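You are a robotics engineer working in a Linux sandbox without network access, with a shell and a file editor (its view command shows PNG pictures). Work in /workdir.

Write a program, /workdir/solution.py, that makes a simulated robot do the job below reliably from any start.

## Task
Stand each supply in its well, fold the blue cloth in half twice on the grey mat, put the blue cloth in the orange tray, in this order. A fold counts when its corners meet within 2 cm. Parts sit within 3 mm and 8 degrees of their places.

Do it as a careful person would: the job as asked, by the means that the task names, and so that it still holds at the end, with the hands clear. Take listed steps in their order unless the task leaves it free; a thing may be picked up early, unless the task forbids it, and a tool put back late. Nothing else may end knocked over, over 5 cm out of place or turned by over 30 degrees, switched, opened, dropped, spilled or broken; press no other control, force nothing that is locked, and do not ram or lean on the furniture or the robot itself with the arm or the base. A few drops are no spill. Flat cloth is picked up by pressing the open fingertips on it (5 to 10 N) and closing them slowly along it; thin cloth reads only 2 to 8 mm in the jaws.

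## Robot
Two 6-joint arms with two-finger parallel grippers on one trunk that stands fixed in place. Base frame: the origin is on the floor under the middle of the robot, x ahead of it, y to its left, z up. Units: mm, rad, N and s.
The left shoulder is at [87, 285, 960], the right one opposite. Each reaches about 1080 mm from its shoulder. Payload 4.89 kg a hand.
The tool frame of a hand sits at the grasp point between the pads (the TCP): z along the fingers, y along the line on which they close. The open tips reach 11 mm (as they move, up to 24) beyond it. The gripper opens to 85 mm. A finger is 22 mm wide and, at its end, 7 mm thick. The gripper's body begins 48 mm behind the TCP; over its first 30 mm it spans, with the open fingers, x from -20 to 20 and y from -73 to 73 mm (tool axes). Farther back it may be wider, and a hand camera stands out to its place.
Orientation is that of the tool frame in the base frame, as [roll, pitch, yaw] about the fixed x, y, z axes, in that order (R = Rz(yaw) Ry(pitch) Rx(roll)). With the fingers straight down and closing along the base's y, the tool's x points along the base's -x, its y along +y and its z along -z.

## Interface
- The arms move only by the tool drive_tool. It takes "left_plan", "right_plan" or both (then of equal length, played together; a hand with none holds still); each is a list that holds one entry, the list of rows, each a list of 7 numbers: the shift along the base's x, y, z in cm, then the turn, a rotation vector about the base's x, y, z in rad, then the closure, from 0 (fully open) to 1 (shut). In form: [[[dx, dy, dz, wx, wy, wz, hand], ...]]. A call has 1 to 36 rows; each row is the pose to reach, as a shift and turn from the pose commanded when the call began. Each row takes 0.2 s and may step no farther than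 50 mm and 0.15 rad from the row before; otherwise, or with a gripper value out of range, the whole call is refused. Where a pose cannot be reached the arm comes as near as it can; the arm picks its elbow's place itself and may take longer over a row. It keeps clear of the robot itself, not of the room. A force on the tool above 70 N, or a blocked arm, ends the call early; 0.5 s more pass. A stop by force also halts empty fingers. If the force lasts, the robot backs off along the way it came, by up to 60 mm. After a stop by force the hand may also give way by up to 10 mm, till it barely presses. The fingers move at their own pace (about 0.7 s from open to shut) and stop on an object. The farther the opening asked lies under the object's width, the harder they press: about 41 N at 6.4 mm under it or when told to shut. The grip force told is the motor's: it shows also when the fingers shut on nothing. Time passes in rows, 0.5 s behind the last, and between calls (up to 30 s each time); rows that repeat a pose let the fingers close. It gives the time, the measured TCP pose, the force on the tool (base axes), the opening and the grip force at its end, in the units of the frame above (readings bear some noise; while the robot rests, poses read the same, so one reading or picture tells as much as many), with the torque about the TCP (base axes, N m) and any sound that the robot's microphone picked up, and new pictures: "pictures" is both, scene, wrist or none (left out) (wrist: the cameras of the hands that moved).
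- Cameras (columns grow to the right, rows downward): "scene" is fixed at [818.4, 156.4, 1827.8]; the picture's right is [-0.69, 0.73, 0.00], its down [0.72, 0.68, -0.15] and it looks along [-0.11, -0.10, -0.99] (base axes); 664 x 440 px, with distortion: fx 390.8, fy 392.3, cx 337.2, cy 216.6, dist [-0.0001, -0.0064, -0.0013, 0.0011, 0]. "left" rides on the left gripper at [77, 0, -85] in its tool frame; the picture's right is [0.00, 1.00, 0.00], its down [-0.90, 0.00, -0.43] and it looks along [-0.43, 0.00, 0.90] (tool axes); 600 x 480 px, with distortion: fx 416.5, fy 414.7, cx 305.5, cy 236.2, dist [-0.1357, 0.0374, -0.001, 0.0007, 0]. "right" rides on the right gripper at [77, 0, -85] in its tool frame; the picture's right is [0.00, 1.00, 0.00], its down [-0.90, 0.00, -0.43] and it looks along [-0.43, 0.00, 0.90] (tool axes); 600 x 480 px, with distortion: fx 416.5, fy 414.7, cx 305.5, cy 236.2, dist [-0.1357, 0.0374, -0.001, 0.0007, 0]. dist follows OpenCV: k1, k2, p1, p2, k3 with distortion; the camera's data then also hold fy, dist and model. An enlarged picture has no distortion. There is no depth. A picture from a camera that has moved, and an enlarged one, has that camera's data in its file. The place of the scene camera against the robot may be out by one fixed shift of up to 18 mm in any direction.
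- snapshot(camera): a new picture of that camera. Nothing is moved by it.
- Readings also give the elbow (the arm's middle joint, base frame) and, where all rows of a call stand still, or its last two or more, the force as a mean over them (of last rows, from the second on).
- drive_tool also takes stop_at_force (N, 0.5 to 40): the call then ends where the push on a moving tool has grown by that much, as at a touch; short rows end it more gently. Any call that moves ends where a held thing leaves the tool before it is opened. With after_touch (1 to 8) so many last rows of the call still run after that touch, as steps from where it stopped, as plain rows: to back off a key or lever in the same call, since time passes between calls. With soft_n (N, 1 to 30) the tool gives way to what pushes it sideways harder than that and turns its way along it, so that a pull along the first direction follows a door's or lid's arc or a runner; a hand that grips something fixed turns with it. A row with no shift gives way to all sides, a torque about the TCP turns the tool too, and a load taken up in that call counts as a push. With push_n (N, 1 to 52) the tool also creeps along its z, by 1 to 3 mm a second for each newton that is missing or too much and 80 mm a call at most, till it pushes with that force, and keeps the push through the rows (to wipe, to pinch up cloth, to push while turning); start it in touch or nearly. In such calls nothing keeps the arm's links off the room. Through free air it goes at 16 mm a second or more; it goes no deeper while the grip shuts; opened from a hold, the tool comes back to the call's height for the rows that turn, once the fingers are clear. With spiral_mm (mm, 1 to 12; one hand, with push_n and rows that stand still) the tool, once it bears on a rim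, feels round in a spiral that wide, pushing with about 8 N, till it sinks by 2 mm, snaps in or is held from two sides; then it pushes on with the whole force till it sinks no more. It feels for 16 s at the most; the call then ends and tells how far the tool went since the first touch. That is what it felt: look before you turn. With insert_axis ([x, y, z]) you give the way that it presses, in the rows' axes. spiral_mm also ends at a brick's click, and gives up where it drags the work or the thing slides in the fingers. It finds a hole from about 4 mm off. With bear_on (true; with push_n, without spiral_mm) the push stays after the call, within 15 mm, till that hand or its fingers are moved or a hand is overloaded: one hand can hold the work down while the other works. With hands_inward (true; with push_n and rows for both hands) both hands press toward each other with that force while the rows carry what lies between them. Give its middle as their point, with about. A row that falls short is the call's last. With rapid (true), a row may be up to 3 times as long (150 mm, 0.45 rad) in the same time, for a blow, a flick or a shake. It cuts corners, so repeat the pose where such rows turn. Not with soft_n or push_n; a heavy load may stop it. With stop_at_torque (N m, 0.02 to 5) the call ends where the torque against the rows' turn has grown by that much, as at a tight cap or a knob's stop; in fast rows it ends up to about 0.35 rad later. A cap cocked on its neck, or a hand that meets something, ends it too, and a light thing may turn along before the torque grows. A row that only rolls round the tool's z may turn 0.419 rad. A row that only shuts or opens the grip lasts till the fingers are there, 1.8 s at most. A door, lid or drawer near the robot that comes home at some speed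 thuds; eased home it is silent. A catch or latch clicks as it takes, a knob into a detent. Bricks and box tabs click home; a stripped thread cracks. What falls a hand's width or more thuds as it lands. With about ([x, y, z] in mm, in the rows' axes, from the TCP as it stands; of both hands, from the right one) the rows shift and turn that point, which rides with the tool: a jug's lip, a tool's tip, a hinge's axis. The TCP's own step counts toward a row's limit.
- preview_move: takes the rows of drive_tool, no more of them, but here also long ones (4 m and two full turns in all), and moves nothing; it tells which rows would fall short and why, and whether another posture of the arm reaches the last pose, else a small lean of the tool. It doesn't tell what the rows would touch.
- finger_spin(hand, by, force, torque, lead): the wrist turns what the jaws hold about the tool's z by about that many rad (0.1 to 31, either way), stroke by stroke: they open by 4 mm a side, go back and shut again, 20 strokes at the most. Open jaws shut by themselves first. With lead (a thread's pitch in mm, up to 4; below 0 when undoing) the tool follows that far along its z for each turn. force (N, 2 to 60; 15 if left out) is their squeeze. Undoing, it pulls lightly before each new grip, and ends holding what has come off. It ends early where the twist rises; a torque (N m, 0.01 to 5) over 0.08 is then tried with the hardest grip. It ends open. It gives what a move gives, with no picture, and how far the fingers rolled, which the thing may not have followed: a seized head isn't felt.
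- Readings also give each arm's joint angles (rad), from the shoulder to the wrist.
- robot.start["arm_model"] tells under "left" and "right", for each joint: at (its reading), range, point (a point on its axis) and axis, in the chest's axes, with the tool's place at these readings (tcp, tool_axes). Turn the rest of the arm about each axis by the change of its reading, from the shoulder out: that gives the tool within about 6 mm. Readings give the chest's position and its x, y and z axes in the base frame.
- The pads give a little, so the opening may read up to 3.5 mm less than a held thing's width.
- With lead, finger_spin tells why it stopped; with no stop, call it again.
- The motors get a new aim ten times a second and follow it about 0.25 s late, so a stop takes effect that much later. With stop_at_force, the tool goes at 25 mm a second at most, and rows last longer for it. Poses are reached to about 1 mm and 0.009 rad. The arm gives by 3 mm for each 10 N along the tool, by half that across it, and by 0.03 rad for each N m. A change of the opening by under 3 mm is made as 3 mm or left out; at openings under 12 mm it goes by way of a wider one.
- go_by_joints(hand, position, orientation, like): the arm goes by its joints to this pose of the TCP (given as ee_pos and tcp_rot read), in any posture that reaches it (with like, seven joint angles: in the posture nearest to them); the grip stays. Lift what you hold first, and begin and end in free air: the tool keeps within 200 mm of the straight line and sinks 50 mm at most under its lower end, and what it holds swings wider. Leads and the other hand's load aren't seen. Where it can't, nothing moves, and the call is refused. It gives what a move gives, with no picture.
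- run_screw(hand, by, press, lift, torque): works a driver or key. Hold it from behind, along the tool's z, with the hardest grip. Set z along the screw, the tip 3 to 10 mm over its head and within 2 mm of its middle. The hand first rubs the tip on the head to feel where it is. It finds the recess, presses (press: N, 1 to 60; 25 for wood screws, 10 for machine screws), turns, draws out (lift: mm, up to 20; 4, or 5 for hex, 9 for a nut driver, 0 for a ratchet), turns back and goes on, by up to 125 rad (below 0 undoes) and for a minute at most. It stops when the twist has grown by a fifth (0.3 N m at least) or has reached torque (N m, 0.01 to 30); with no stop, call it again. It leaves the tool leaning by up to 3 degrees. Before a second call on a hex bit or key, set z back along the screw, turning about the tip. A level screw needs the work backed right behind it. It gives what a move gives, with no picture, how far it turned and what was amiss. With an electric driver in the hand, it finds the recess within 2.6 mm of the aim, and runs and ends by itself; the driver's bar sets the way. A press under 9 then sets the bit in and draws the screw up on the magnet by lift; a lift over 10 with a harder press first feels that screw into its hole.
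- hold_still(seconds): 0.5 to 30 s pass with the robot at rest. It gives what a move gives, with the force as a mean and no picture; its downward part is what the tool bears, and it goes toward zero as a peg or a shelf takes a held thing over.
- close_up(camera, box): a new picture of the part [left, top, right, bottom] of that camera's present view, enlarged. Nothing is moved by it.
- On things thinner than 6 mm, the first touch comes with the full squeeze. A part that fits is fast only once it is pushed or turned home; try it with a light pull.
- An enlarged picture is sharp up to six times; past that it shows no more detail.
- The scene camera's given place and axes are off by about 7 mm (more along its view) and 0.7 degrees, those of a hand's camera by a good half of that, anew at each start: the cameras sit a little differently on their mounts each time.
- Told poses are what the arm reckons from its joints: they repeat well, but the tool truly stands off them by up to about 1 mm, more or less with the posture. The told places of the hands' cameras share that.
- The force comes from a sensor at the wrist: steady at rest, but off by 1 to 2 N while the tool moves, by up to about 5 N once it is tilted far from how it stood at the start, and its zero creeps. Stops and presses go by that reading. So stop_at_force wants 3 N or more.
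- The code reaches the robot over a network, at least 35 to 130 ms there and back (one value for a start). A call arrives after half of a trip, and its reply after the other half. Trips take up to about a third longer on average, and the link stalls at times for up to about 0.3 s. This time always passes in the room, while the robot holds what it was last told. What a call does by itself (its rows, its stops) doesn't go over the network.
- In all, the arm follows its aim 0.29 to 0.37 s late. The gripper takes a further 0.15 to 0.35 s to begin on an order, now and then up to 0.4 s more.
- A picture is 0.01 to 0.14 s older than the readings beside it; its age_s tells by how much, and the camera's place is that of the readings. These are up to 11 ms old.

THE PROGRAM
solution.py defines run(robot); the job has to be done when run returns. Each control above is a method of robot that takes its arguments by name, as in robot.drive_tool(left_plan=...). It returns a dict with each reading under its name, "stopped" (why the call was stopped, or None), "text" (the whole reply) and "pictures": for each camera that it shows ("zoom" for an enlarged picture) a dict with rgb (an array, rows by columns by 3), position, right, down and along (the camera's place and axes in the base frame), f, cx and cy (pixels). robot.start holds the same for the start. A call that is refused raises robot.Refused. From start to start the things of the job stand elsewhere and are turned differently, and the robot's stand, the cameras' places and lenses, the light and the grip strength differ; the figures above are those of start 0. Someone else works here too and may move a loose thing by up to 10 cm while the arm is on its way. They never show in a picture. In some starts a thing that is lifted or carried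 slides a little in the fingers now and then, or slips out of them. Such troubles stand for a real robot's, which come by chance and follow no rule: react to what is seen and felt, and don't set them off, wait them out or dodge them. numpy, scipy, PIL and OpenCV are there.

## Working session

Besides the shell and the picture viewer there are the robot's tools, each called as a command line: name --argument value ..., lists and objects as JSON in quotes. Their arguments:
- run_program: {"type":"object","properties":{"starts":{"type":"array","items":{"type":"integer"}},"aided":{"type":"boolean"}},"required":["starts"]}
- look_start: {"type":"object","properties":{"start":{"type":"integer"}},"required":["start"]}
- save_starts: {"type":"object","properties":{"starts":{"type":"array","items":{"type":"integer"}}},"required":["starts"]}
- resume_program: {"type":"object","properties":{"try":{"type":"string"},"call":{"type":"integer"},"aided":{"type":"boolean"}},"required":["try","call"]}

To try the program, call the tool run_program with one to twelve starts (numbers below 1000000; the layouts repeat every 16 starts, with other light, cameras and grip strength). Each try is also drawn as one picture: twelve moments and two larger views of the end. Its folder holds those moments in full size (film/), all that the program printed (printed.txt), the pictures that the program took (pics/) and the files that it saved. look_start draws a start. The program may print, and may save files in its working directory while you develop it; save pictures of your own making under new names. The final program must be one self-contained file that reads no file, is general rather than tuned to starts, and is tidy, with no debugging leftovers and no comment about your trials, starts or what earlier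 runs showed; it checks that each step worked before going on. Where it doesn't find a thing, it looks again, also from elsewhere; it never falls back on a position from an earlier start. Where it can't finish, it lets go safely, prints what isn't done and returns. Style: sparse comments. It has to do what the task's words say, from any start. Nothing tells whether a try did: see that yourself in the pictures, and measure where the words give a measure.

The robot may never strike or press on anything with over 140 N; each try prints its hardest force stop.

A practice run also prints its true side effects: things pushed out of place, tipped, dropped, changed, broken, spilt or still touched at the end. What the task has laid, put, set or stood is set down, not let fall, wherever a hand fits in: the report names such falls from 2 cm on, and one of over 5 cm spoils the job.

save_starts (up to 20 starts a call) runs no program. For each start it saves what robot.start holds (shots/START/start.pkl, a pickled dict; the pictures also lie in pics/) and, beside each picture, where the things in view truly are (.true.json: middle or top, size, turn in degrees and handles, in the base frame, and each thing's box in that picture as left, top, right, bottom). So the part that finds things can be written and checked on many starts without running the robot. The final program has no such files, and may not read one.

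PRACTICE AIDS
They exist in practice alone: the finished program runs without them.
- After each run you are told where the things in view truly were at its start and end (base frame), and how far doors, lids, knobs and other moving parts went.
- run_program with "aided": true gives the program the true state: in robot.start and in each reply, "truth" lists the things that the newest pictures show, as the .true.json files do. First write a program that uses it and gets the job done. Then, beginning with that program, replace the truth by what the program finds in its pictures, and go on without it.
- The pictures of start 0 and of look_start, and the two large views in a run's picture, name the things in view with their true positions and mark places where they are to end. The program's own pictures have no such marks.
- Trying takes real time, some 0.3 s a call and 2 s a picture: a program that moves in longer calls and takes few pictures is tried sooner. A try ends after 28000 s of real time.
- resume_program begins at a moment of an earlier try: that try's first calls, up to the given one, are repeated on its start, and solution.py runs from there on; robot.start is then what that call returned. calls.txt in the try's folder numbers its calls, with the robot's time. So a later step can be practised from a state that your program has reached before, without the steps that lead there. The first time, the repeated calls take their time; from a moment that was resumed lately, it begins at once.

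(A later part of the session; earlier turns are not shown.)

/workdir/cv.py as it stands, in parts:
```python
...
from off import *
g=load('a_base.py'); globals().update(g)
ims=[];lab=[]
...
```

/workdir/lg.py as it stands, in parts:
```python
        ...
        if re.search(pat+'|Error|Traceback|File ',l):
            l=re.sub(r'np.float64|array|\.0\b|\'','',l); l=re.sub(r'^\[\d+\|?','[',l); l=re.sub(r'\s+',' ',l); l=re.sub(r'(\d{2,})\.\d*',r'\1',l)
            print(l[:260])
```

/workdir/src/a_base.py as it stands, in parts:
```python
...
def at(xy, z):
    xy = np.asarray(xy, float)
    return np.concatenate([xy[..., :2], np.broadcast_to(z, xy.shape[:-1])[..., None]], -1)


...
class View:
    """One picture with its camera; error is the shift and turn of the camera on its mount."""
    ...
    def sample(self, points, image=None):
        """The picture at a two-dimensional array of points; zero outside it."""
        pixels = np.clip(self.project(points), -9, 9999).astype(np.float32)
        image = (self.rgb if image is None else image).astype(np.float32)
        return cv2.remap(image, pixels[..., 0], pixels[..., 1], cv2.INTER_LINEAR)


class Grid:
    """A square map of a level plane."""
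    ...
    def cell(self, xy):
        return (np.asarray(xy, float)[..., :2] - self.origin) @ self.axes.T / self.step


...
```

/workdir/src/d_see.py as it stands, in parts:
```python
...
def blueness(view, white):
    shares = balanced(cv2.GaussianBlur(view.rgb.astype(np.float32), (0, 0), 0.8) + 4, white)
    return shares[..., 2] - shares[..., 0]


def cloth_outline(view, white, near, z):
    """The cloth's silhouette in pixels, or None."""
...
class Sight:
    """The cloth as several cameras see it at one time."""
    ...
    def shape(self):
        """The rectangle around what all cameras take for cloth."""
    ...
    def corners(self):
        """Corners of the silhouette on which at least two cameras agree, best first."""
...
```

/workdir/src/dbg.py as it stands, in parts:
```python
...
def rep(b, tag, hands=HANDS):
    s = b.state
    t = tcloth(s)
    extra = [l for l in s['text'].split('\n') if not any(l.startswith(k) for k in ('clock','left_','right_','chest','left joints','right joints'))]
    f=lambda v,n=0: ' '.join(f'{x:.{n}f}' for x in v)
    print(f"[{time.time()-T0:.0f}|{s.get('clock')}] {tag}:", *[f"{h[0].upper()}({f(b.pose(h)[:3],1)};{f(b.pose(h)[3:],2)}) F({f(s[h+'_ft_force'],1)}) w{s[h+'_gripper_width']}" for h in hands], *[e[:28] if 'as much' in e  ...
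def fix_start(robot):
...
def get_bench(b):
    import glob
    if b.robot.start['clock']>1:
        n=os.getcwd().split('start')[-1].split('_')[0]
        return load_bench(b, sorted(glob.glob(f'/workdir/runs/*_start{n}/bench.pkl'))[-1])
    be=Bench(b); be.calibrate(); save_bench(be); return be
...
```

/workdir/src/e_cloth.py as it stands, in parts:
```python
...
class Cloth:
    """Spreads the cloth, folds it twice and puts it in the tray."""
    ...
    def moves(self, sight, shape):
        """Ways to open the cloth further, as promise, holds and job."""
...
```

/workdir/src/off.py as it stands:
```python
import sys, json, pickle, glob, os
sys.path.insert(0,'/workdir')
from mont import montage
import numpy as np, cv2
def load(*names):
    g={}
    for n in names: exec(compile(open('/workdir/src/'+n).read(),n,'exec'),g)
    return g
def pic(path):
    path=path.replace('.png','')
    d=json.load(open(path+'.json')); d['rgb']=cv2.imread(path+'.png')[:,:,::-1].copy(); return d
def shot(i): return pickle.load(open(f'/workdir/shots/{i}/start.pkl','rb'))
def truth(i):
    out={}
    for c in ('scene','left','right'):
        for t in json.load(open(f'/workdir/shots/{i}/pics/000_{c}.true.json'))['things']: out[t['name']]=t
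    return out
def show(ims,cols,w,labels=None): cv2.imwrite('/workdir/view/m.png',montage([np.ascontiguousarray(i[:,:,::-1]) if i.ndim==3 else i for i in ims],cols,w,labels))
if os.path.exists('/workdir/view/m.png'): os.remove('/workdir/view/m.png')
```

View /workdir/view/m.png

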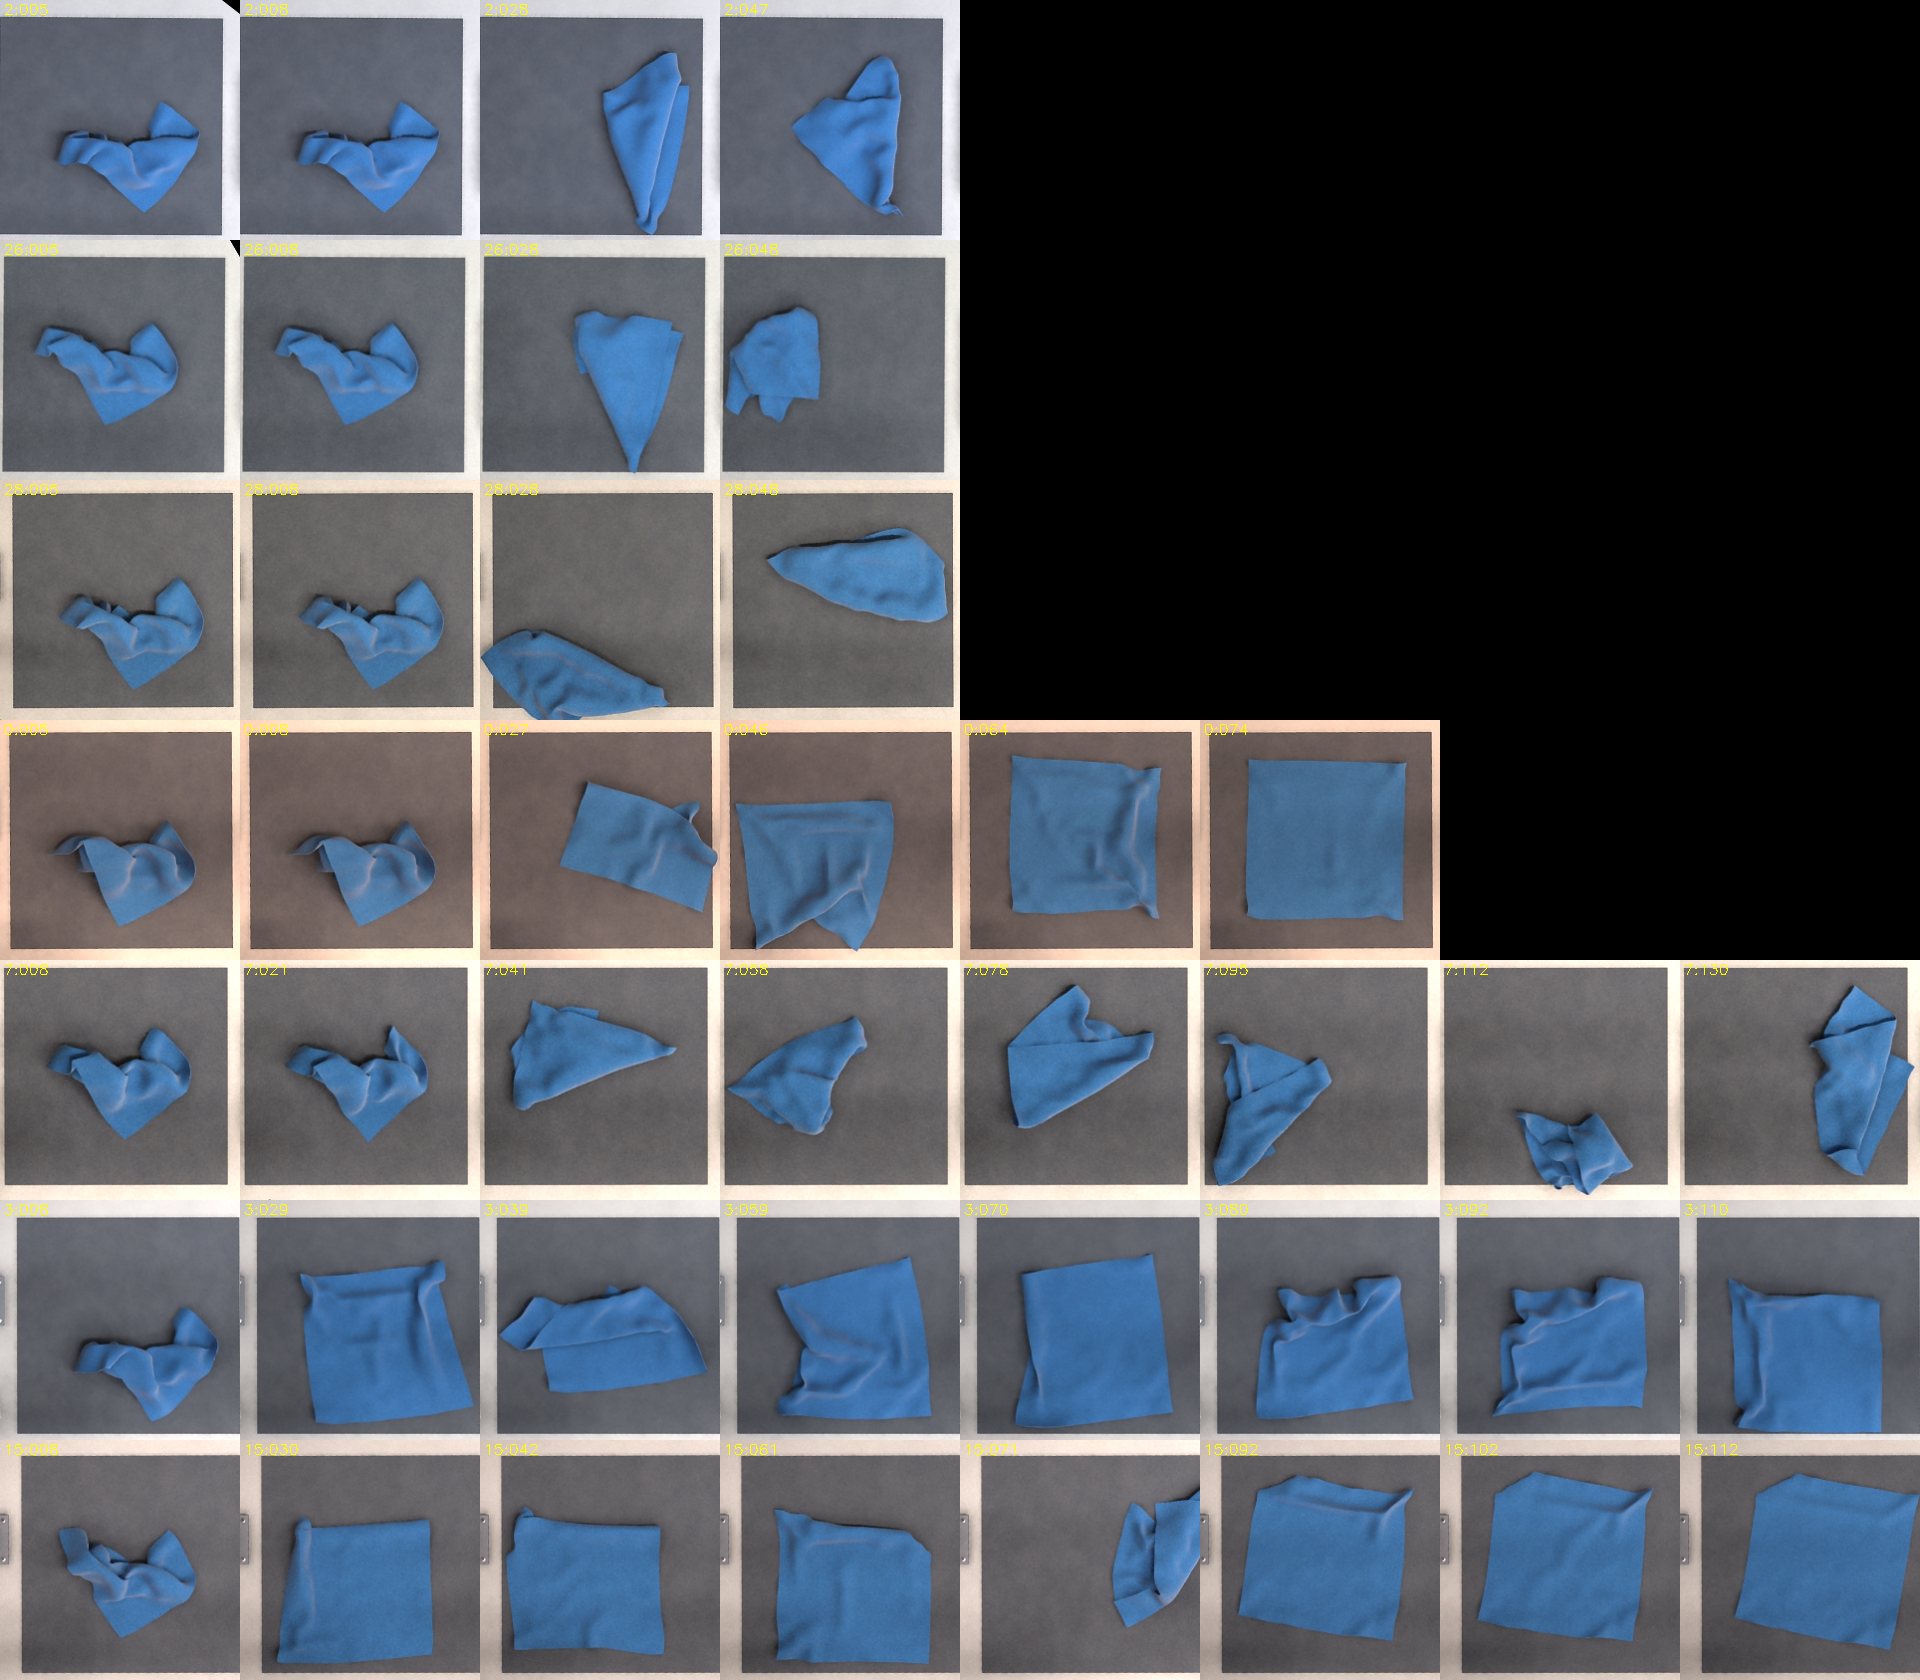

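```bash
cd /workdir && for r in 029_start3 029_start15; do echo == $r; grep -E "SEEN|QUAD|tugged|TRAVEL" runs/$r/log.txt | sed 's/array//g; s/np.float64//g' | cut -c1-260; done; grep -h "plan (250.0, 250" runs/029_start*/log.txt runs/030*/log.txt -m2 | sed 's/array//g; s/ \+/ /g' | cut -c1-260
```

```text
== 029_start3
[15] SEEN k1 [778.  11.] [176. 173.] 0.26 741 140 744|780 48 743|845 -38 743|661 13 743 open 0.3 gaps 100 191 150 108 206 124
[136] SEEN k2 [791.  25.] [257. 248.] 0.9 685 -118 743|660 135 743|897 161 764|917 -69 758 open 0.88 gaps 254 231 238 239 351 328
[137] QUAD [257. 241. 205. 239.] [322. 343.]
[152|71.7] tugged: R(887.8 -43.2 743.0;1.69 -0.01 0.11) F(-3.9 24.1 4.7) w35.3 L(869.8 138.1 742.6;-1.48 0.00 -0.02) F(2.6 -23.1 3.9) w35.6 ('676 -111 743|665 142 743|888 181 754|919 -82 750', 0.93, 755.0)
[165] SEEN k3 [796.  66.] [315. 165.] 0.59 740 -105 754|710 146 743|800 226 745|880 48 743 open 0.6 gaps 253 195 208 120 337 196
[270] SEEN k4 [796.  47.] [257. 245.] 0.8 674 165 748|883 149 743|925 -49 747|670 -81 748 open 0.79 gaps 210 257 246 202 330 314
[271] QUAD [200. 242. 252. 226.] [319. 330.]
[284|141.5] tugged: L(874.9 144.2 743.5;0.03 -0.10 -0.00) F(-1.7 -0.5 4.0) w36.0 R(682.0 133.2 743.6;0.03 0.26 0.01) F(1.8 -0.5 6.6) w36.0 ('661 167 753|907 139 744|929 -54 750|675 -85 747', 0.88, 761.0)
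[292] SEEN k5 [791.  56.] [258. 254.] 0.91 657 168 749|901 128 746|930 -52 749|676 -85 747 open 0.89 gaps 247 256 254 182 351 310
[292] QUAD [248. 258. 249. 213.] [329. 354.]
[304|155.8] tugged: R(893.9 -32.0 742.8;1.68 -0.02 0.20) F(-2.2 20.9 6.6) w36.0 L(875.7 145.9 743.7;-1.45 0.01 -0.02) F(3.0 -19.1 2.1) w35.3 ('660 168 747|893 138 746|927 -56 745|677 -85 748', 0.87, 762.0)
[316] SEEN k6 [782.  52.] [252. 207.] 0.7 667 165 743|871 131 743|857 -32 743|697 -85 750 open 0.71 gaps 207 169 252 164 274 277
[360] SEEN k7 [786.  52.] [251. 211.] 0.68 669 174 749|873 127 743|857 -33 743|682 -68 744 open 0.68 gaps 209 178 242 161 280 273
[467] SEEN k8 [767.  56.] [247. 240.] 0.82 891 177 744|826 -58 744|643 -67 743|654 172 743 open 0.83 gaps 244 239 237 183 348 287
== 029_start15
[15] SEEN k1 [806.  42.] [175. 163.] 0.28 870 169 743|819 89 743|870 -8 743|696 70 743 open 0.34 gaps 95 191 200 110 177 124
[131] SEEN k2 [770.  74.] [250. 231.] 0.8 856 -43 743|670 -44 743|660 205 749|892 163 743 open 0.8 gaps 186 236 209 249 316 304
[131] QUAD [253. 216. 207. 221.] [336. 295.]
[151|73.3] tugged: R(669.7 -46.7 741.9;-2.32 0.01 0.01) F(2.3 2.4 4.6) w33.6 L(871.0 165.5 742.5;-2.32 -0.00 -0.01) F(-2.6 -2.2 3.8) w32.5 ('835 -29 743|657 -60 743|671 194 748|904 193 743', 0.79, 758.0)
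[162] SEEN k3 [786.  90.] [258. 225.] 0.78 844 -25 743|671 -31 743|680 209 748|907 190 743 open 0.77 gaps 173 228 224 240 286 323
[239] SEEN k4 [778.  47.] [251. 244.] 0.83 655 -71 743|665 174 756|903 175 747|841 2 743 open 0.82 gaps 246 184 200 238 349 246
[239] QUAD [241. 206. 239. 230.] [313. 335.]
[250|130.1] tugged: L(677.8 -44.8 743.5;-0.02 0.23 -0.01) F(38.0 0.4 11.1) w35.7 R(848.5 -48.0 743.0;3.16 -0.13 0.00) F(-39.4 -1.3 8.1) w33.6 ('649 -66 743|665 174 755|903 176 747|855 6 743', 0.81, 765.0)
[264] SEEN k5 [843. -53.] [262. 135.] 0.33 912 -50 743|755 17 746|914 -14 743|894 -168 741 open 0.38 gaps 171 155 119 162 36 231
[267] TRAVEL TROUBLE clock: 139.7
[373] SEEN k6 [827.  57.] [253. 243.] 0.91 935 -77 762|916 125 743|734 203 743|692 -45 743 open 0.89 gaps 204 252 246 198 345 281
[373] QUAD [247. 225. 235. 224.] [328. 330.]
[389|194.2] tugged: L(944.3 135.3 743.8;-0.16 0.08 -0.01) F(-3.9 0.7 3.4) w33.6 R(751.4 166.2 744.5;-0.16 0.36 -0.06) F(4.2 -0.8 6.6) w36.0 ('935 -75 764|921 127 743|732 205 743|691 -45 743', 0.92, 764.0)
[399] SEEN k7 [827.  58.] [253. 252.] 0.94 935 -75 764|917 127 743|726 204 743|691 -45 743 open 0.92 gaps 204 251 247 206 349 284
[399] QUAD [222. 242. 246. 245.] [339. 336.]
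[411|210.6] tugged: L(730.4 -22.8 746.3;-3.24 0.46 -0.04) F(8.3 0.2 7.5) w33.2 R(922.9 -43.6 742.9;3.03 0.18 -0.02) F(-8.6 1.2 2.4) w35.7 ('946 -78 746|916 129 743|726 204 743|684 -46 743', 0.96, 753.0)
[424] SEEN k8 [822.  25.] [257. 254.] 0.98 926 -121 750|914 94 743|730 177 743|677 -73 743 open 0.96 gaps 215 256 254 202 357 290
[501] SEEN k9 [798.  47.] [270. 133.] 0.52 742 -86 743|734 165 745|757 186 743|735 -66 746 open 0.52 gaps 251 253 21 31 272 231
[547] SEEN k10 [796. 117.] [143. 136.] 0.27 737 156 760|736 175 744|762 194 744|728 155 749 open 0.29 gaps 25 52 14 32 48 22
[18] plan (250.0, 250.0) 1.3 [('left', ([752. , -1.16, 744.81, -0.33, 0.09, -0.03])), ('right', ([864.93, -66.42, 744.81, 3.12, -0.09, 0. ]))] [('left', ([ 731.07, -132.43, 751.81, 0.79, 0.19, 0.19])), ('right', ([ 921.07, -132.35, 751.81, 2.36, 0. , -0. ]))]
[119] plan (250.0, 250.0) 1.64 [('left', ([836.14, 49.43, 743.91, -1.12, 0. , 0. ])), ('right', ([ 770.11, -148.07, 743.91, 0.47, 0. , 0. ]))] [('left', ([920.96, 137.65, 750.91, -2.36, 0. , 0. ])), ('right', ([730.96, 137.57, 750.91, -0.79, -0.38, 0.38]))]
[17] plan (250.0, 250.0) 0.81 [('left', ([750.53, -80.4 , 746.66, -0.27, 0.26, -0.07])), ('right', ([ 859.07, -144.05, 743.96, 0.08, 0. , 0. ]))] [('left', ([667.96, -4.99, 753.66, -0.79, 0.19, -0.19])), ('right', ([ 667.13, -194.98, 750.96, -2.36, 0. , 0. ]))
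[17] plan (250.0, 250.0) 0.73 [('left', ([743.68, -98.86, 745.75, -0.33, 0.17, -0.06])), ('right', ([ 857.61, -165.18, 744.85, 0.04, -0.09, -0. ]))] [('left', ([669.04, -7.38, 752.75, -0.78, 0.13, -0.13])), ('right', ([ 669.18, -197.38, 751.85, -2.36, 0.06, 0.
[18] plan (250.0, 250.0) 1.05 [('left', ([ 695.93, -172.54, 744.8 , -0.2 , 0.09, -0.02])), ('right', ([ 822.85, -241.72, 745.7 , 0.05, -0.18, -0.01]))] [('left', ([670.34, -25.81, 751.8 , -0.79, 0.06, -0.06])), ('right', ([ 670.23, -215.81, 752.7 , -2.36, 0.13
[18] plan (250.0, 250.0) 0.88 [('left', ([760.98, -77.85, 746.62, -0.19, 0.27, -0.05])), ('right', ([ 905.07, -111.05, 743.92, 0.2 , 0. , 0. ]))] [('left', ([673.22, 68.29, 753.62, -0.78, 0.19, -0.19])), ('right', ([ 673.38, -121.71, 750.92, -2.36, 0. , 0. ]))
[19] plan (250.0, 250.0) 0.59 [('left', ([718.47, 60.47, 743.99, -0.25, 0. , 0. ])), ('right', ([842.04, -11.42, 744.89, 3.13, -0.09, 0. ]))] [('left', ([869.25, 180.61, 750.99, -2.36, -0.06, -0.06])), ('right', ([679.25, 180.98, 751.89, -0.79, 0.13, -0.13]))]
[165] plan (250.0, 250.0) 0.52 [('left', ([694.28, 188.27, 743.99, -0.81, 0. , 0. ])), ('right', ([686.85, -17.87, 743.99, 0.77, 0. , 0. ]))] [('left', ([869.19, 150.61, 750.99, -2.36, -0.13, -0.13])), ('right', ([679.19, 150.98, 750.99, -0.79, 0. , 0. ]))]
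[18] plan (250.0, 250.0) 0.75 [('left', ([ 704.93, -104.13, 746.67, -0. , 0.27, -0. ])), ('right', ([ 828. , -138.93, 744.87, 0.34, -0.08, -0.03]))] [('left', ([669.61, 45.77, 753.67, -0.79, 0.19, -0.19])), ('right', ([ 668.03, -144.22, 751.87, -2.36, 0.06, 0.
[19] plan (250.0, 250.0) 0.58 [('right', ([692.93, 5.98, 746.58, -0.3 , 0.26, -0.08])), ('left', ([823.09, -43.82, 744.78, -2.93, -0.09, -0.02]))] [('left', ([883.68, 146.04, 751.78, -2.36, -0.06, -0.06])), ('right', ([883.17, -43.96, 753.58, 2.35, 0. , 0. ]))
[169] plan (250.0, 250.0) 0.53 [('left', ([730.84, 130.99, 743.88, -0.77, 0. , 0. ])), ('right', ([754.39, -82.25, 743.88, 1.09, 0. , 0. ]))] [('left', ([873.71, 156.06, 750.88, -2.36, -0.13, -0.13])), ('right', ([683.71, 156.58, 750.88, -0.79, 0. , 0. ]))]
[17] plan (250.0, 250.0) 0.71 [('left', ([711.29, -47.91, 745.79, -0.15, 0.18, -0.03])), ('right', ([831.39, -93.36, 745.79, 0.27, -0.17, -0.05]))] [('left', ([669.78, 44.37, 752.79, -0.79, 0.13, -0.13])), ('right', ([ 669.84, -145.63, 752.79, -2.36, 0.13, 0.1
[17] plan (250.0, 250.0) 1.51 [('left', ([ 792.12, -114.78, 747.7 , -0.1 , 0.36, -0.03])), ('right', ([ 919.74, -165.98, 744.1 , 0.25, 0. , 0. ]))] [('left', ([717.99, -3.32, 754.7 , -0.79, 0.25, -0.26])), ('right', ([ 717.38, -193.32, 751.1 , -2.36, 0. , 0. ]
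[62] plan (250.0, 250.0) 0.78 [('left', ([890.57, -18.23, 745.9 , -1.27, 0.05, -0.17])), ('right', ([ 780.51, -119.21, 744.1 , -0.07, 0. , 0. ]))] [('left', ([ 727.35, -203.35, 752.9 , 0.78, 0.13, 0.13])), ('right', ([ 917.35, -203.96, 751.1 , 2.35, -0.06, 0.0
[19] plan (250.0, 250.0) 1.14 [('left', ([ 731.36, -176.11, 745.01, -0.41, 0.08, -0.04])), ('right', ([ 847.81, -278.68, 744.11, -0.28, 0. , 0. ]))] [('left', ([671.01, -24.75, 752.01, -0.78, 0.06, -0.06])), ('right', ([ 671.09, -214.75, 751.11, -2.36, 0. , 0.
[16] plan (250.0, 250.0) 1.39 [('left', ([757.7 , -89.9 , 746.76, -0.27, 0.26, -0.07])), ('right', ([ 876.03, -120.45, 744.96, 0.36, -0.08, -0.03]))] [('left', ([716.23, 47.69, 753.76, -0.79, 0.19, -0.19])), ('right', ([ 716.17, -142.31, 751.96, -2.36, 0.06, 0
[16] plan (250.0, 250.0) 0.81 [('left', ([750.57, -80.34, 746.66, -0.27, 0.26, -0.07])), ('right', ([ 859.07, -143.93, 743.96, 0.08, 0. , 0. ]))] [('left', ([668.03, -4.83, 753.66, -0.79, 0.19, -0.19])), ('right', ([ 667.18, -194.82, 750.96, -2.36, 0. , 0. ]))
[19] plan (250.0, 250.0) 0.88 [('left', ([760.97, -77.86, 746.62, -0.19, 0.27, -0.05])), ('right', ([ 905.13, -111.2 , 743.92, 0.2 , 0. , 0. ]))] [('left', ([673.26, 68.27, 753.62, -0.78, 0.19, -0.19])), ('right', ([ 673.4 , -121.73, 750.92, -2.36, 0. , 0. ]))
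[16] plan (250.0, 250.0) 0.77 [('left', ([749.87, -76.1 , 745.79, -0.27, 0.17, -0.05])), ('right', ([ 856.66, -141.35, 744.89, 0.07, -0.09, -0.01]))] [('left', ([668.16, -0.72, 752.79, -0.79, 0.13, -0.13])), ('right', ([ 666.94, -190.72, 751.89, -2.36, 0.06, 0
[20] plan (250.0, 250.0) 0.57 [('left', ([769.84, 9.79, 745.77, 2.15, 0.1 , -0.15])), ('right', ([ 703.97, -104.27, 745.77, -0.01, 0.18, -0. ]))] [('left', ([669.62, 45.67, 752.77, 2.35, 0.13, -0.13])), ('right', ([ 668.06, -144.33, 752.77, 0.78, 0.13, 0.13]))
[136] plan (250.0, 250.0) 0.5 [('left', ([ 661.49, -143.01, 743.97, -2.85, 0. , 0. ])), ('right', ([ 860.59, -187.91, 744.87, 2.24, -0.06, 0.07]))] [('left', ([ 677.98, -154.41, 750.97, -2.36, 0. , 0. ])), ('right', ([ 867.97, -155.97, 751.87, 2.35, -0.13, 0.1
[18] plan (250.0, 250.0) 1.23 [('left', ([ 731.86, -179.31, 744.74, -0.41, 0.08, -0.04])), ('right', ([ 848.08, -283.32, 743.84, -0.28, 0. , 0. ]))] [('left', ([672.68, -27.66, 751.74, -0.79, 0.06, -0.06])), ('right', ([ 671.36, -217.65, 750.84, -2.36, 0. , 0.
[16] plan (250.0, 250.0) 1.49 [('left', ([760.74, -90.79, 746.53, -0.28, 0.26, -0.07])), ('right', ([ 878.7 , -120.97, 744.73, 0.34, -0.08, -0.03]))] [('left', ([719.37, 47.05, 753.53, -0.79, 0.19, -0.19])), ('right', ([ 719.33, -142.95, 751.73, -2.36, 0.06, 0
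[19] plan (250.0, 250.0) 0.71 [('left', ([848.71, -2.71, 745.68, -1.14, 0.08, -0.16])), ('right', ([747.8 , -94.83, 745.68, -0.34, 0.17, -0.06]))] [('left', ([673.56, 26.93, 752.68, -0.79, 0.13, -0.13])), ('right', ([ 673.29, -163.07, 752.68, 0.78, 0.13, 0.13]
[149] plan (250.0, 250.0) 0.37 [('right', ([ 856.65, -219.22, 744.78, 2.03, -0.04, 0.08])), ('left', ([825.48, -91.71, 744.78, -0.59, 0.07, -0.05]))] [('left', ([883.52, -3.37, 751.78, -2.36, 0.13, 0.13])), ('right', ([ 883.25, -193.37, 751.78, 2.35, -0.06, 0.
[17] plan (250.0, 250.0) 0.57 [('left', ([ 694.12, -169.17, 744.97, -0.2 , 0.09, -0.02])), ('right', ([ 820.61, -238.64, 745.87, 0.04, -0.18, -0.01]))] [('left', ([ 678.23, -252.34, 751.97, 0.78, -0.06, -0.06])), ('right', ([ 868.23, -252.62, 752.87, -0.79, -0
[166] plan (250.0, 250.0) 1.27 [('right', ([719.16, 19.58, 747.67, 1.45, -0.04, -0.36])), ('left', ([633.59, -77.66, 747.67, -0.52, 0.31, -0.18]))] [('left', ([678.54, -42.34, 754.67, -0.79, 0.25, -0.25])), ('right', ([868.54, -42.62, 754.67, 0.78, 0. , 0. ]))
[18] plan (250.0, 250.0) 1.33 [('left', ([762.37, -19.08, 748.52, 0.15, 0.44, 0.07])), ('right', ([889.28, -41.68, 744.02, 0.14, 0. , 0. ]))] [('left', ([670.25, 66.86, 755.52, -0.79, 0.32, -0.32])), ('right', ([ 670.07, -123.14, 751.02, -2.36, 0. , 0. ]))]
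[172] plan (250.0, 250.0) 0.27 [('right', ([ 657.11, -103.27, 744.02, 1.79, 0. , 0. ])), ('left', ([875.03, -83.1 , 745.82, -0.71, 0.14, -0.12]))] [('left', ([910.28, 96.63, 752.82, 0.78, 0.13, 0.13])), ('right', ([910.1 , -93.37, 751.02, 2.36, 0. , 0. ]))]
[17] plan (250.0, 250.0) 0.71 [('left', ([711.29, -47.86, 745.79, -0.15, 0.18, -0.03])), ('right', ([831.4 , -93.33, 745.79, 0.27, -0.17, -0.05]))] [('left', ([669.77, 44.45, 752.79, -0.79, 0.13, -0.13])), ('right', ([ 669.83, -145.55, 752.79, -2.36, 0.13, 0.1
[18] plan (250.0, 250.0) 1.14 [('left', ([ 731.21, -176.13, 745.01, -0.41, 0.08, -0.04])), ('right', ([ 847.57, -278.67, 744.11, -0.28, 0. , 0. ]))] [('left', ([670.88, -24.79, 752.01, -0.78, 0.06, -0.06])), ('right', ([ 670.98, -214.79, 751.11, -2.36, 0. , 0.
[16] plan (250.0, 250.0) 1.39 [('left', ([757.77, -89.9 , 746.76, -0.27, 0.26, -0.07])), ('right', ([ 876.11, -120.35, 744.96, 0.35, -0.08, -0.03]))] [('left', ([716.28, 47.68, 753.76, -0.79, 0.19, -0.19])), ('right', ([ 716.22, -142.32, 751.96, -2.36, 0.06, 0
```

```bash
cd /workdir && cat > /tmp/c.py <<'EOF'
import sys; sys.path.insert(0,'/workdir/src')
from off import *
g=load('a_base.py','b_plan.py','c_room.py','d_see.py','e_cloth.py','dbg.py'); globals().update(g)
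g['note']=lambda *a:None
ims=[];lab=[]
for pat in sys.argv[1:]:
  for f in sorted(glob.glob('/workdir/runs/'+pat)):
    vs,wh,near,z,t,*_=pickle.load(open(f,'rb'))
    S=Sight([View(*x) for x in vs],wh,near,z); sh=S.shape()
    G=Grid(sh.centre,170,340/400,np.pi/2)
    im=S.views[0].sample(at(G.points,z+4)); im=np.ascontiguousarray(np.clip(im*(110/np.median(im.mean(-1))),0,255).astype(np.uint8))
    P=lambda p:tuple(int(v) for v in G.cell(p))
    cv2.polylines(im,[np.int32(G.cell(sh.outline))],True,(255,255,0),1)
    for c in S.corners()[:5]:
        cv2.circle(im,P(c.point),int(3+4*c.quality),(255,0,0),1); cv2.line(im,P(c.point),P(c.point[:2]+24*c.inward),(255,0,0),1)
    for k in t['own_corners']: cv2.circle(im,P(k),3,(0,255,0),-1)
    mv=sorted(Cloth.moves(None,S,sh),key=lambda m:-m[0])
    cv2.polylines(im,[np.int32([G.cell(h.point) for h in mv[0][1]])],False,(255,255,255),1)
    ims.append(im[:,::-1]); lab.append(f.split('runs/')[1][:-9].replace('start','')+' '+' '.join(f'{m[0]:.1f}' for m in mv[:3]))
show(ims,5,400,lab)
EOF
python3 /tmp/c.py '030_start2/k00[123]*look.pkl' '030_start26/k00[123]*look.pkl' '030_start28/k00[23]*look.pkl' '029_start7/k*look.pkl' '029_start0/k00[123]*look.pkl' '030_start30/k001*'; head -8 runs/030_start2/log.txt | cut -c1-150
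```

```text
[10] mat [813.835 -50.524 741.97   -0.008 174.998 179.966] 0.06 {'left': array([ 1.332,  0.31 , -2.714,  0.003, -0.002, -0.002]), 'right': array([-0.9
[10] VAR 32 0.5
[15] SEEN k1 [783. -86.] [178. 167.] 0.25 751 22 743|792 -55 743|854 -129 743|676 -105 743 open 0.3 gaps 87 180 147 97 183 126
[16] corners (array([ 674., -104.,  744.]), -0.01, np.float64(2.28)) (array([ 853., -130.,  744.]), -2.8, np.float64(1.92)) (array([753.,  35., 757.])
[20] plan (250.0, 250.0) 0.57 [('left', array([769.84,   9.79, 745.77,   2.15,   0.1 ,  -0.15])), ('right', array([ 703.97, -104.27,  745.77,   -0.01,
[20] MOVE 1.62 (250.0, 250.0) [array([767.,  15.]), array([ 698., -104.])]
[50|23.7] pinch: L(771.0 8.0 744.0;2.15 0.10 -0.15) F(-2.0 0.9 7.6) w2.9 R(706.3 -103.4 744.4;-0.00 0.19 0.00) F(0.5 1.9 7.5) w2.3 ('759 24 743|796 -5
[80|30.7] up: L(937.3 0.0 1004.9;2.35 0.31 -0.32) F(-0.7 -0.6 -0.2) w2.3 R(936.1 -103.3 1004.7;0.77 0.29 0.08) F(-0.2 0.0 -0.3) w2.3 ('914 13 986|918 
```

View /workdir/view/m.png

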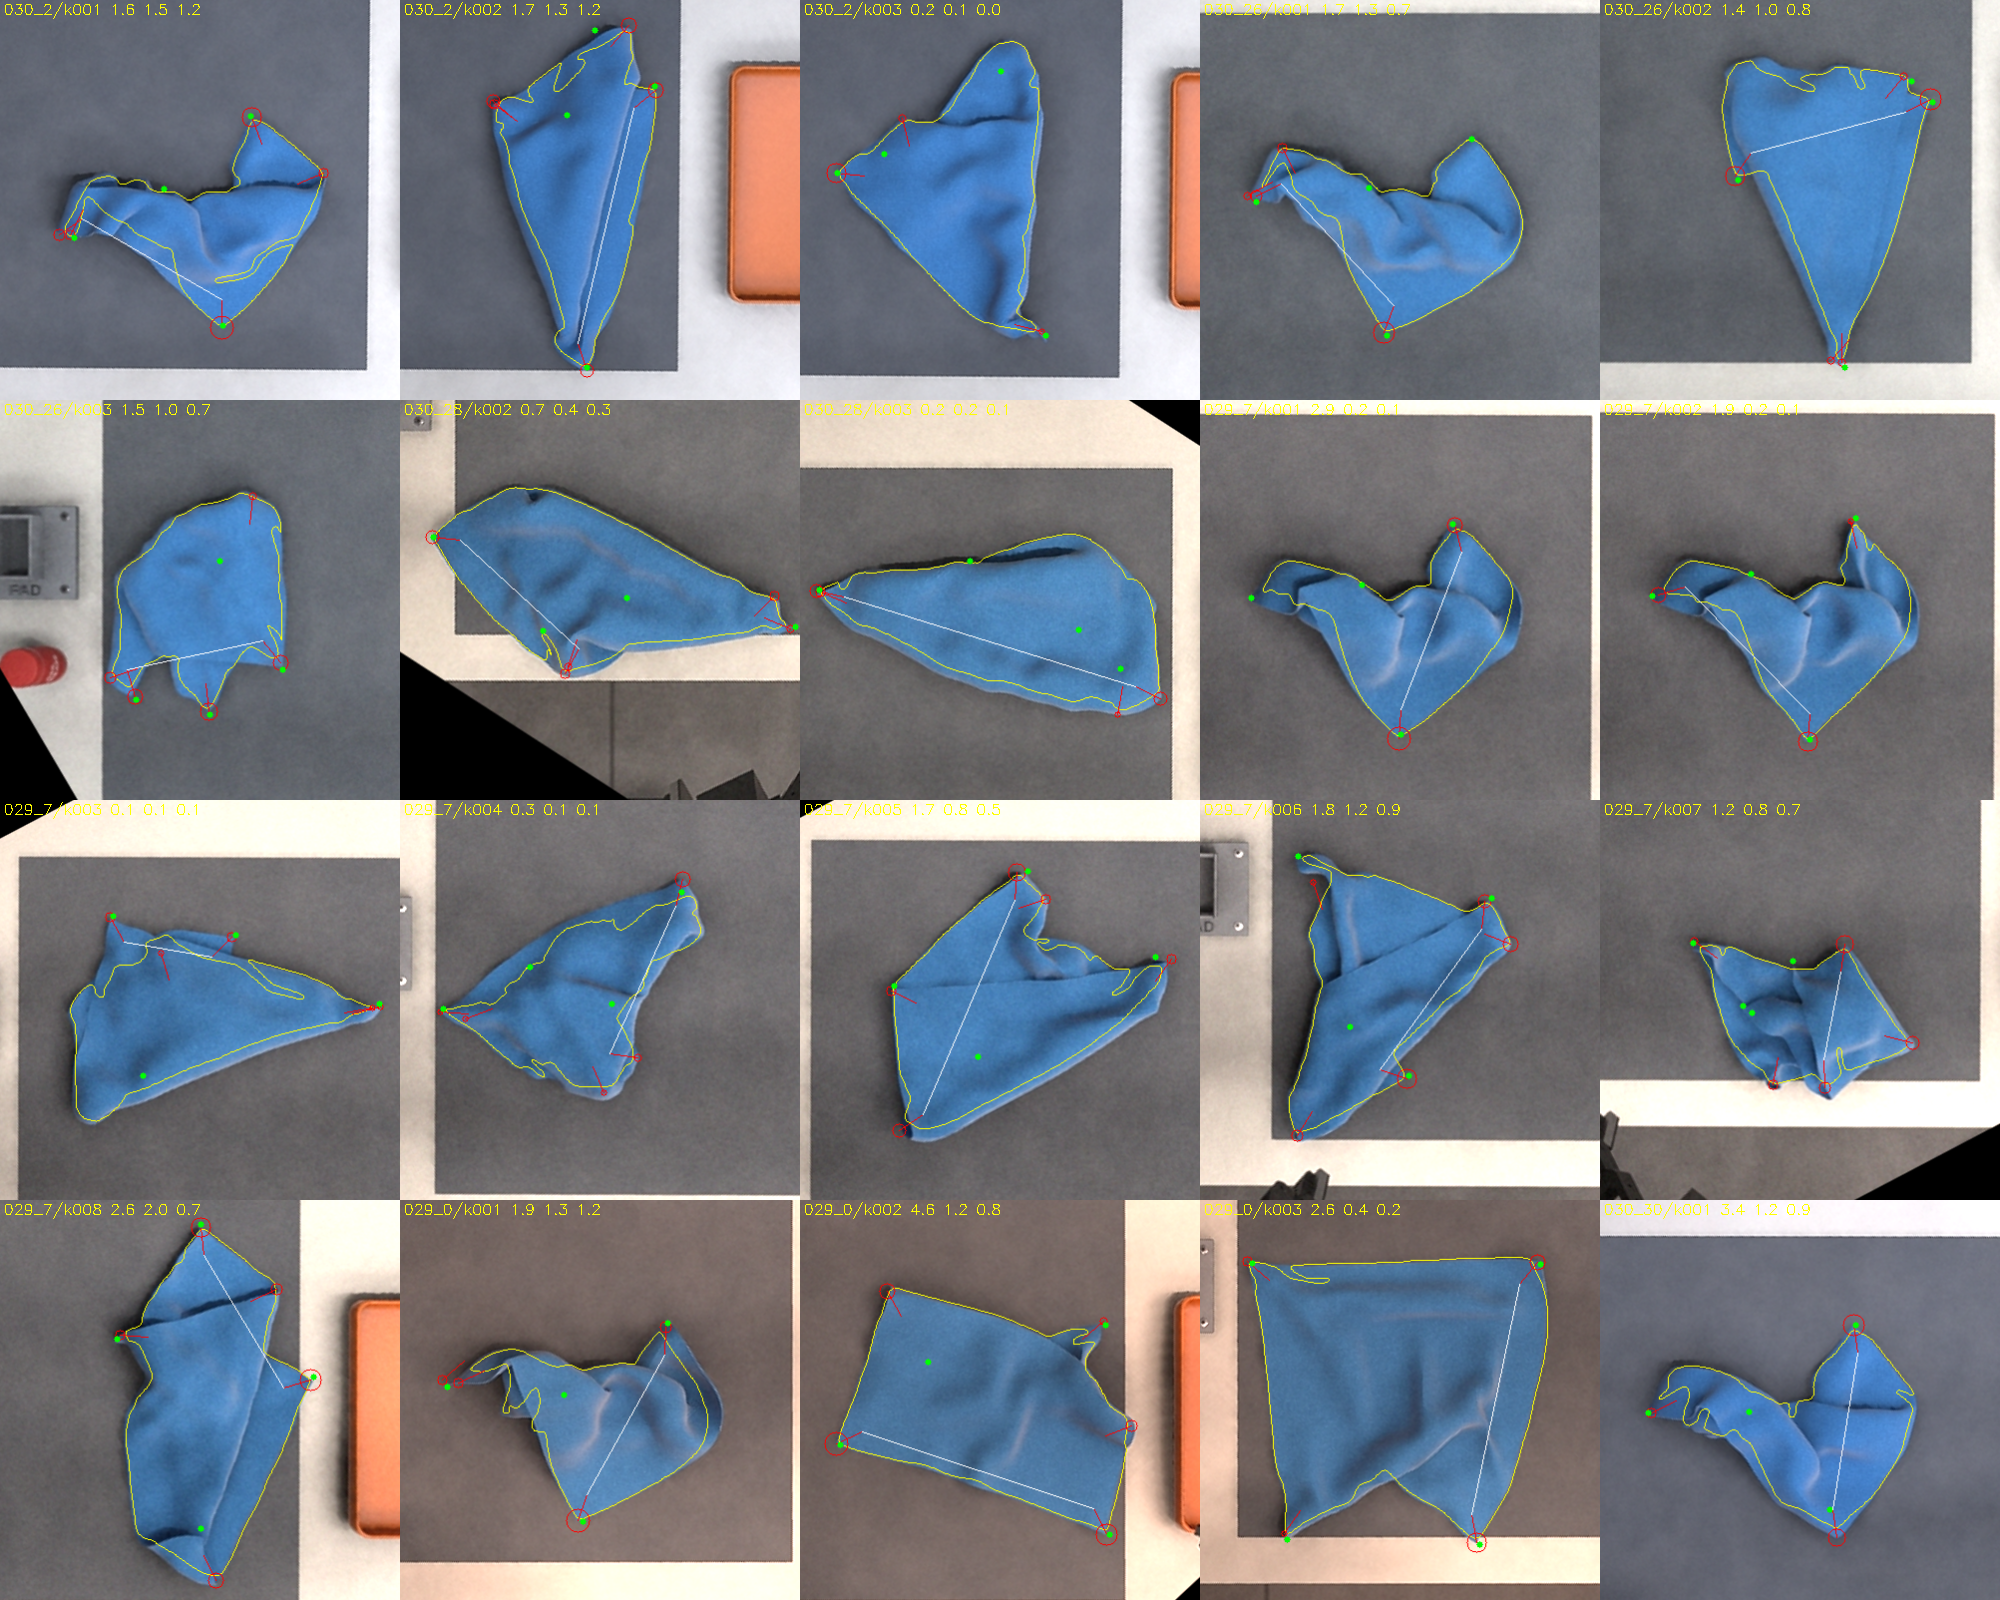

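```bash
cd /workdir && cat > /tmp/s.py <<'EOF'
import sys; sys.path.insert(0,'/workdir/src')
from off import *
g=load('a_base.py','b_plan.py','c_room.py','d_see.py','e_cloth.py','dbg.py'); globals().update(g)
ims=[];lab=[]
for pat in sys.argv[1:]:
  for f in sorted(glob.glob('/workdir/runs/'+pat)):
    vs,wh,near,z,t,*_=pickle.load(open(f,'rb'))
    for x in vs:
        v=View(*x); px=cloth_outline(v,wh[v.camera],near,z)
        lo=np.maximum(px.min(0)-25,0).astype(int); hi=(px.max(0)+25).astype(int); sl=(slice(lo[1],hi[1]),slice(lo[0],hi[0]))
        k=330/(hi-lo).max()
        im=cv2.resize(v.rgb[sl],None,fx=k,fy=k,interpolation=cv2.INTER_CUBIC)
        b=cv2.resize(blueness(v,wh[v.camera])[sl],None,fx=k,fy=k,interpolation=cv2.INTER_CUBIC)
        b=cv2.applyColorMap(np.clip((b+.05)*255/.35,0,255).astype(np.uint8),cv2.COLORMAP_TURBO)[:,:,::-1].copy()
        cv2.polylines(b,[np.int32((px-lo)*k)],True,(255,255,255),1)
        pad=lambda a:np.pad(a,((0,332-a.shape[0]),(0,332-a.shape[1]),(0,0)))
        ims+=[pad(im),pad(b)]; lab+=[f.split('runs/')[1][:-9]+v.camera,'']
show(ims,6,332,lab)
EOF
python3 /tmp/s.py '030_start2/k001*' '030_start26/k001*' '029_start7/k00[34]*'
```

```text
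(no output)
```

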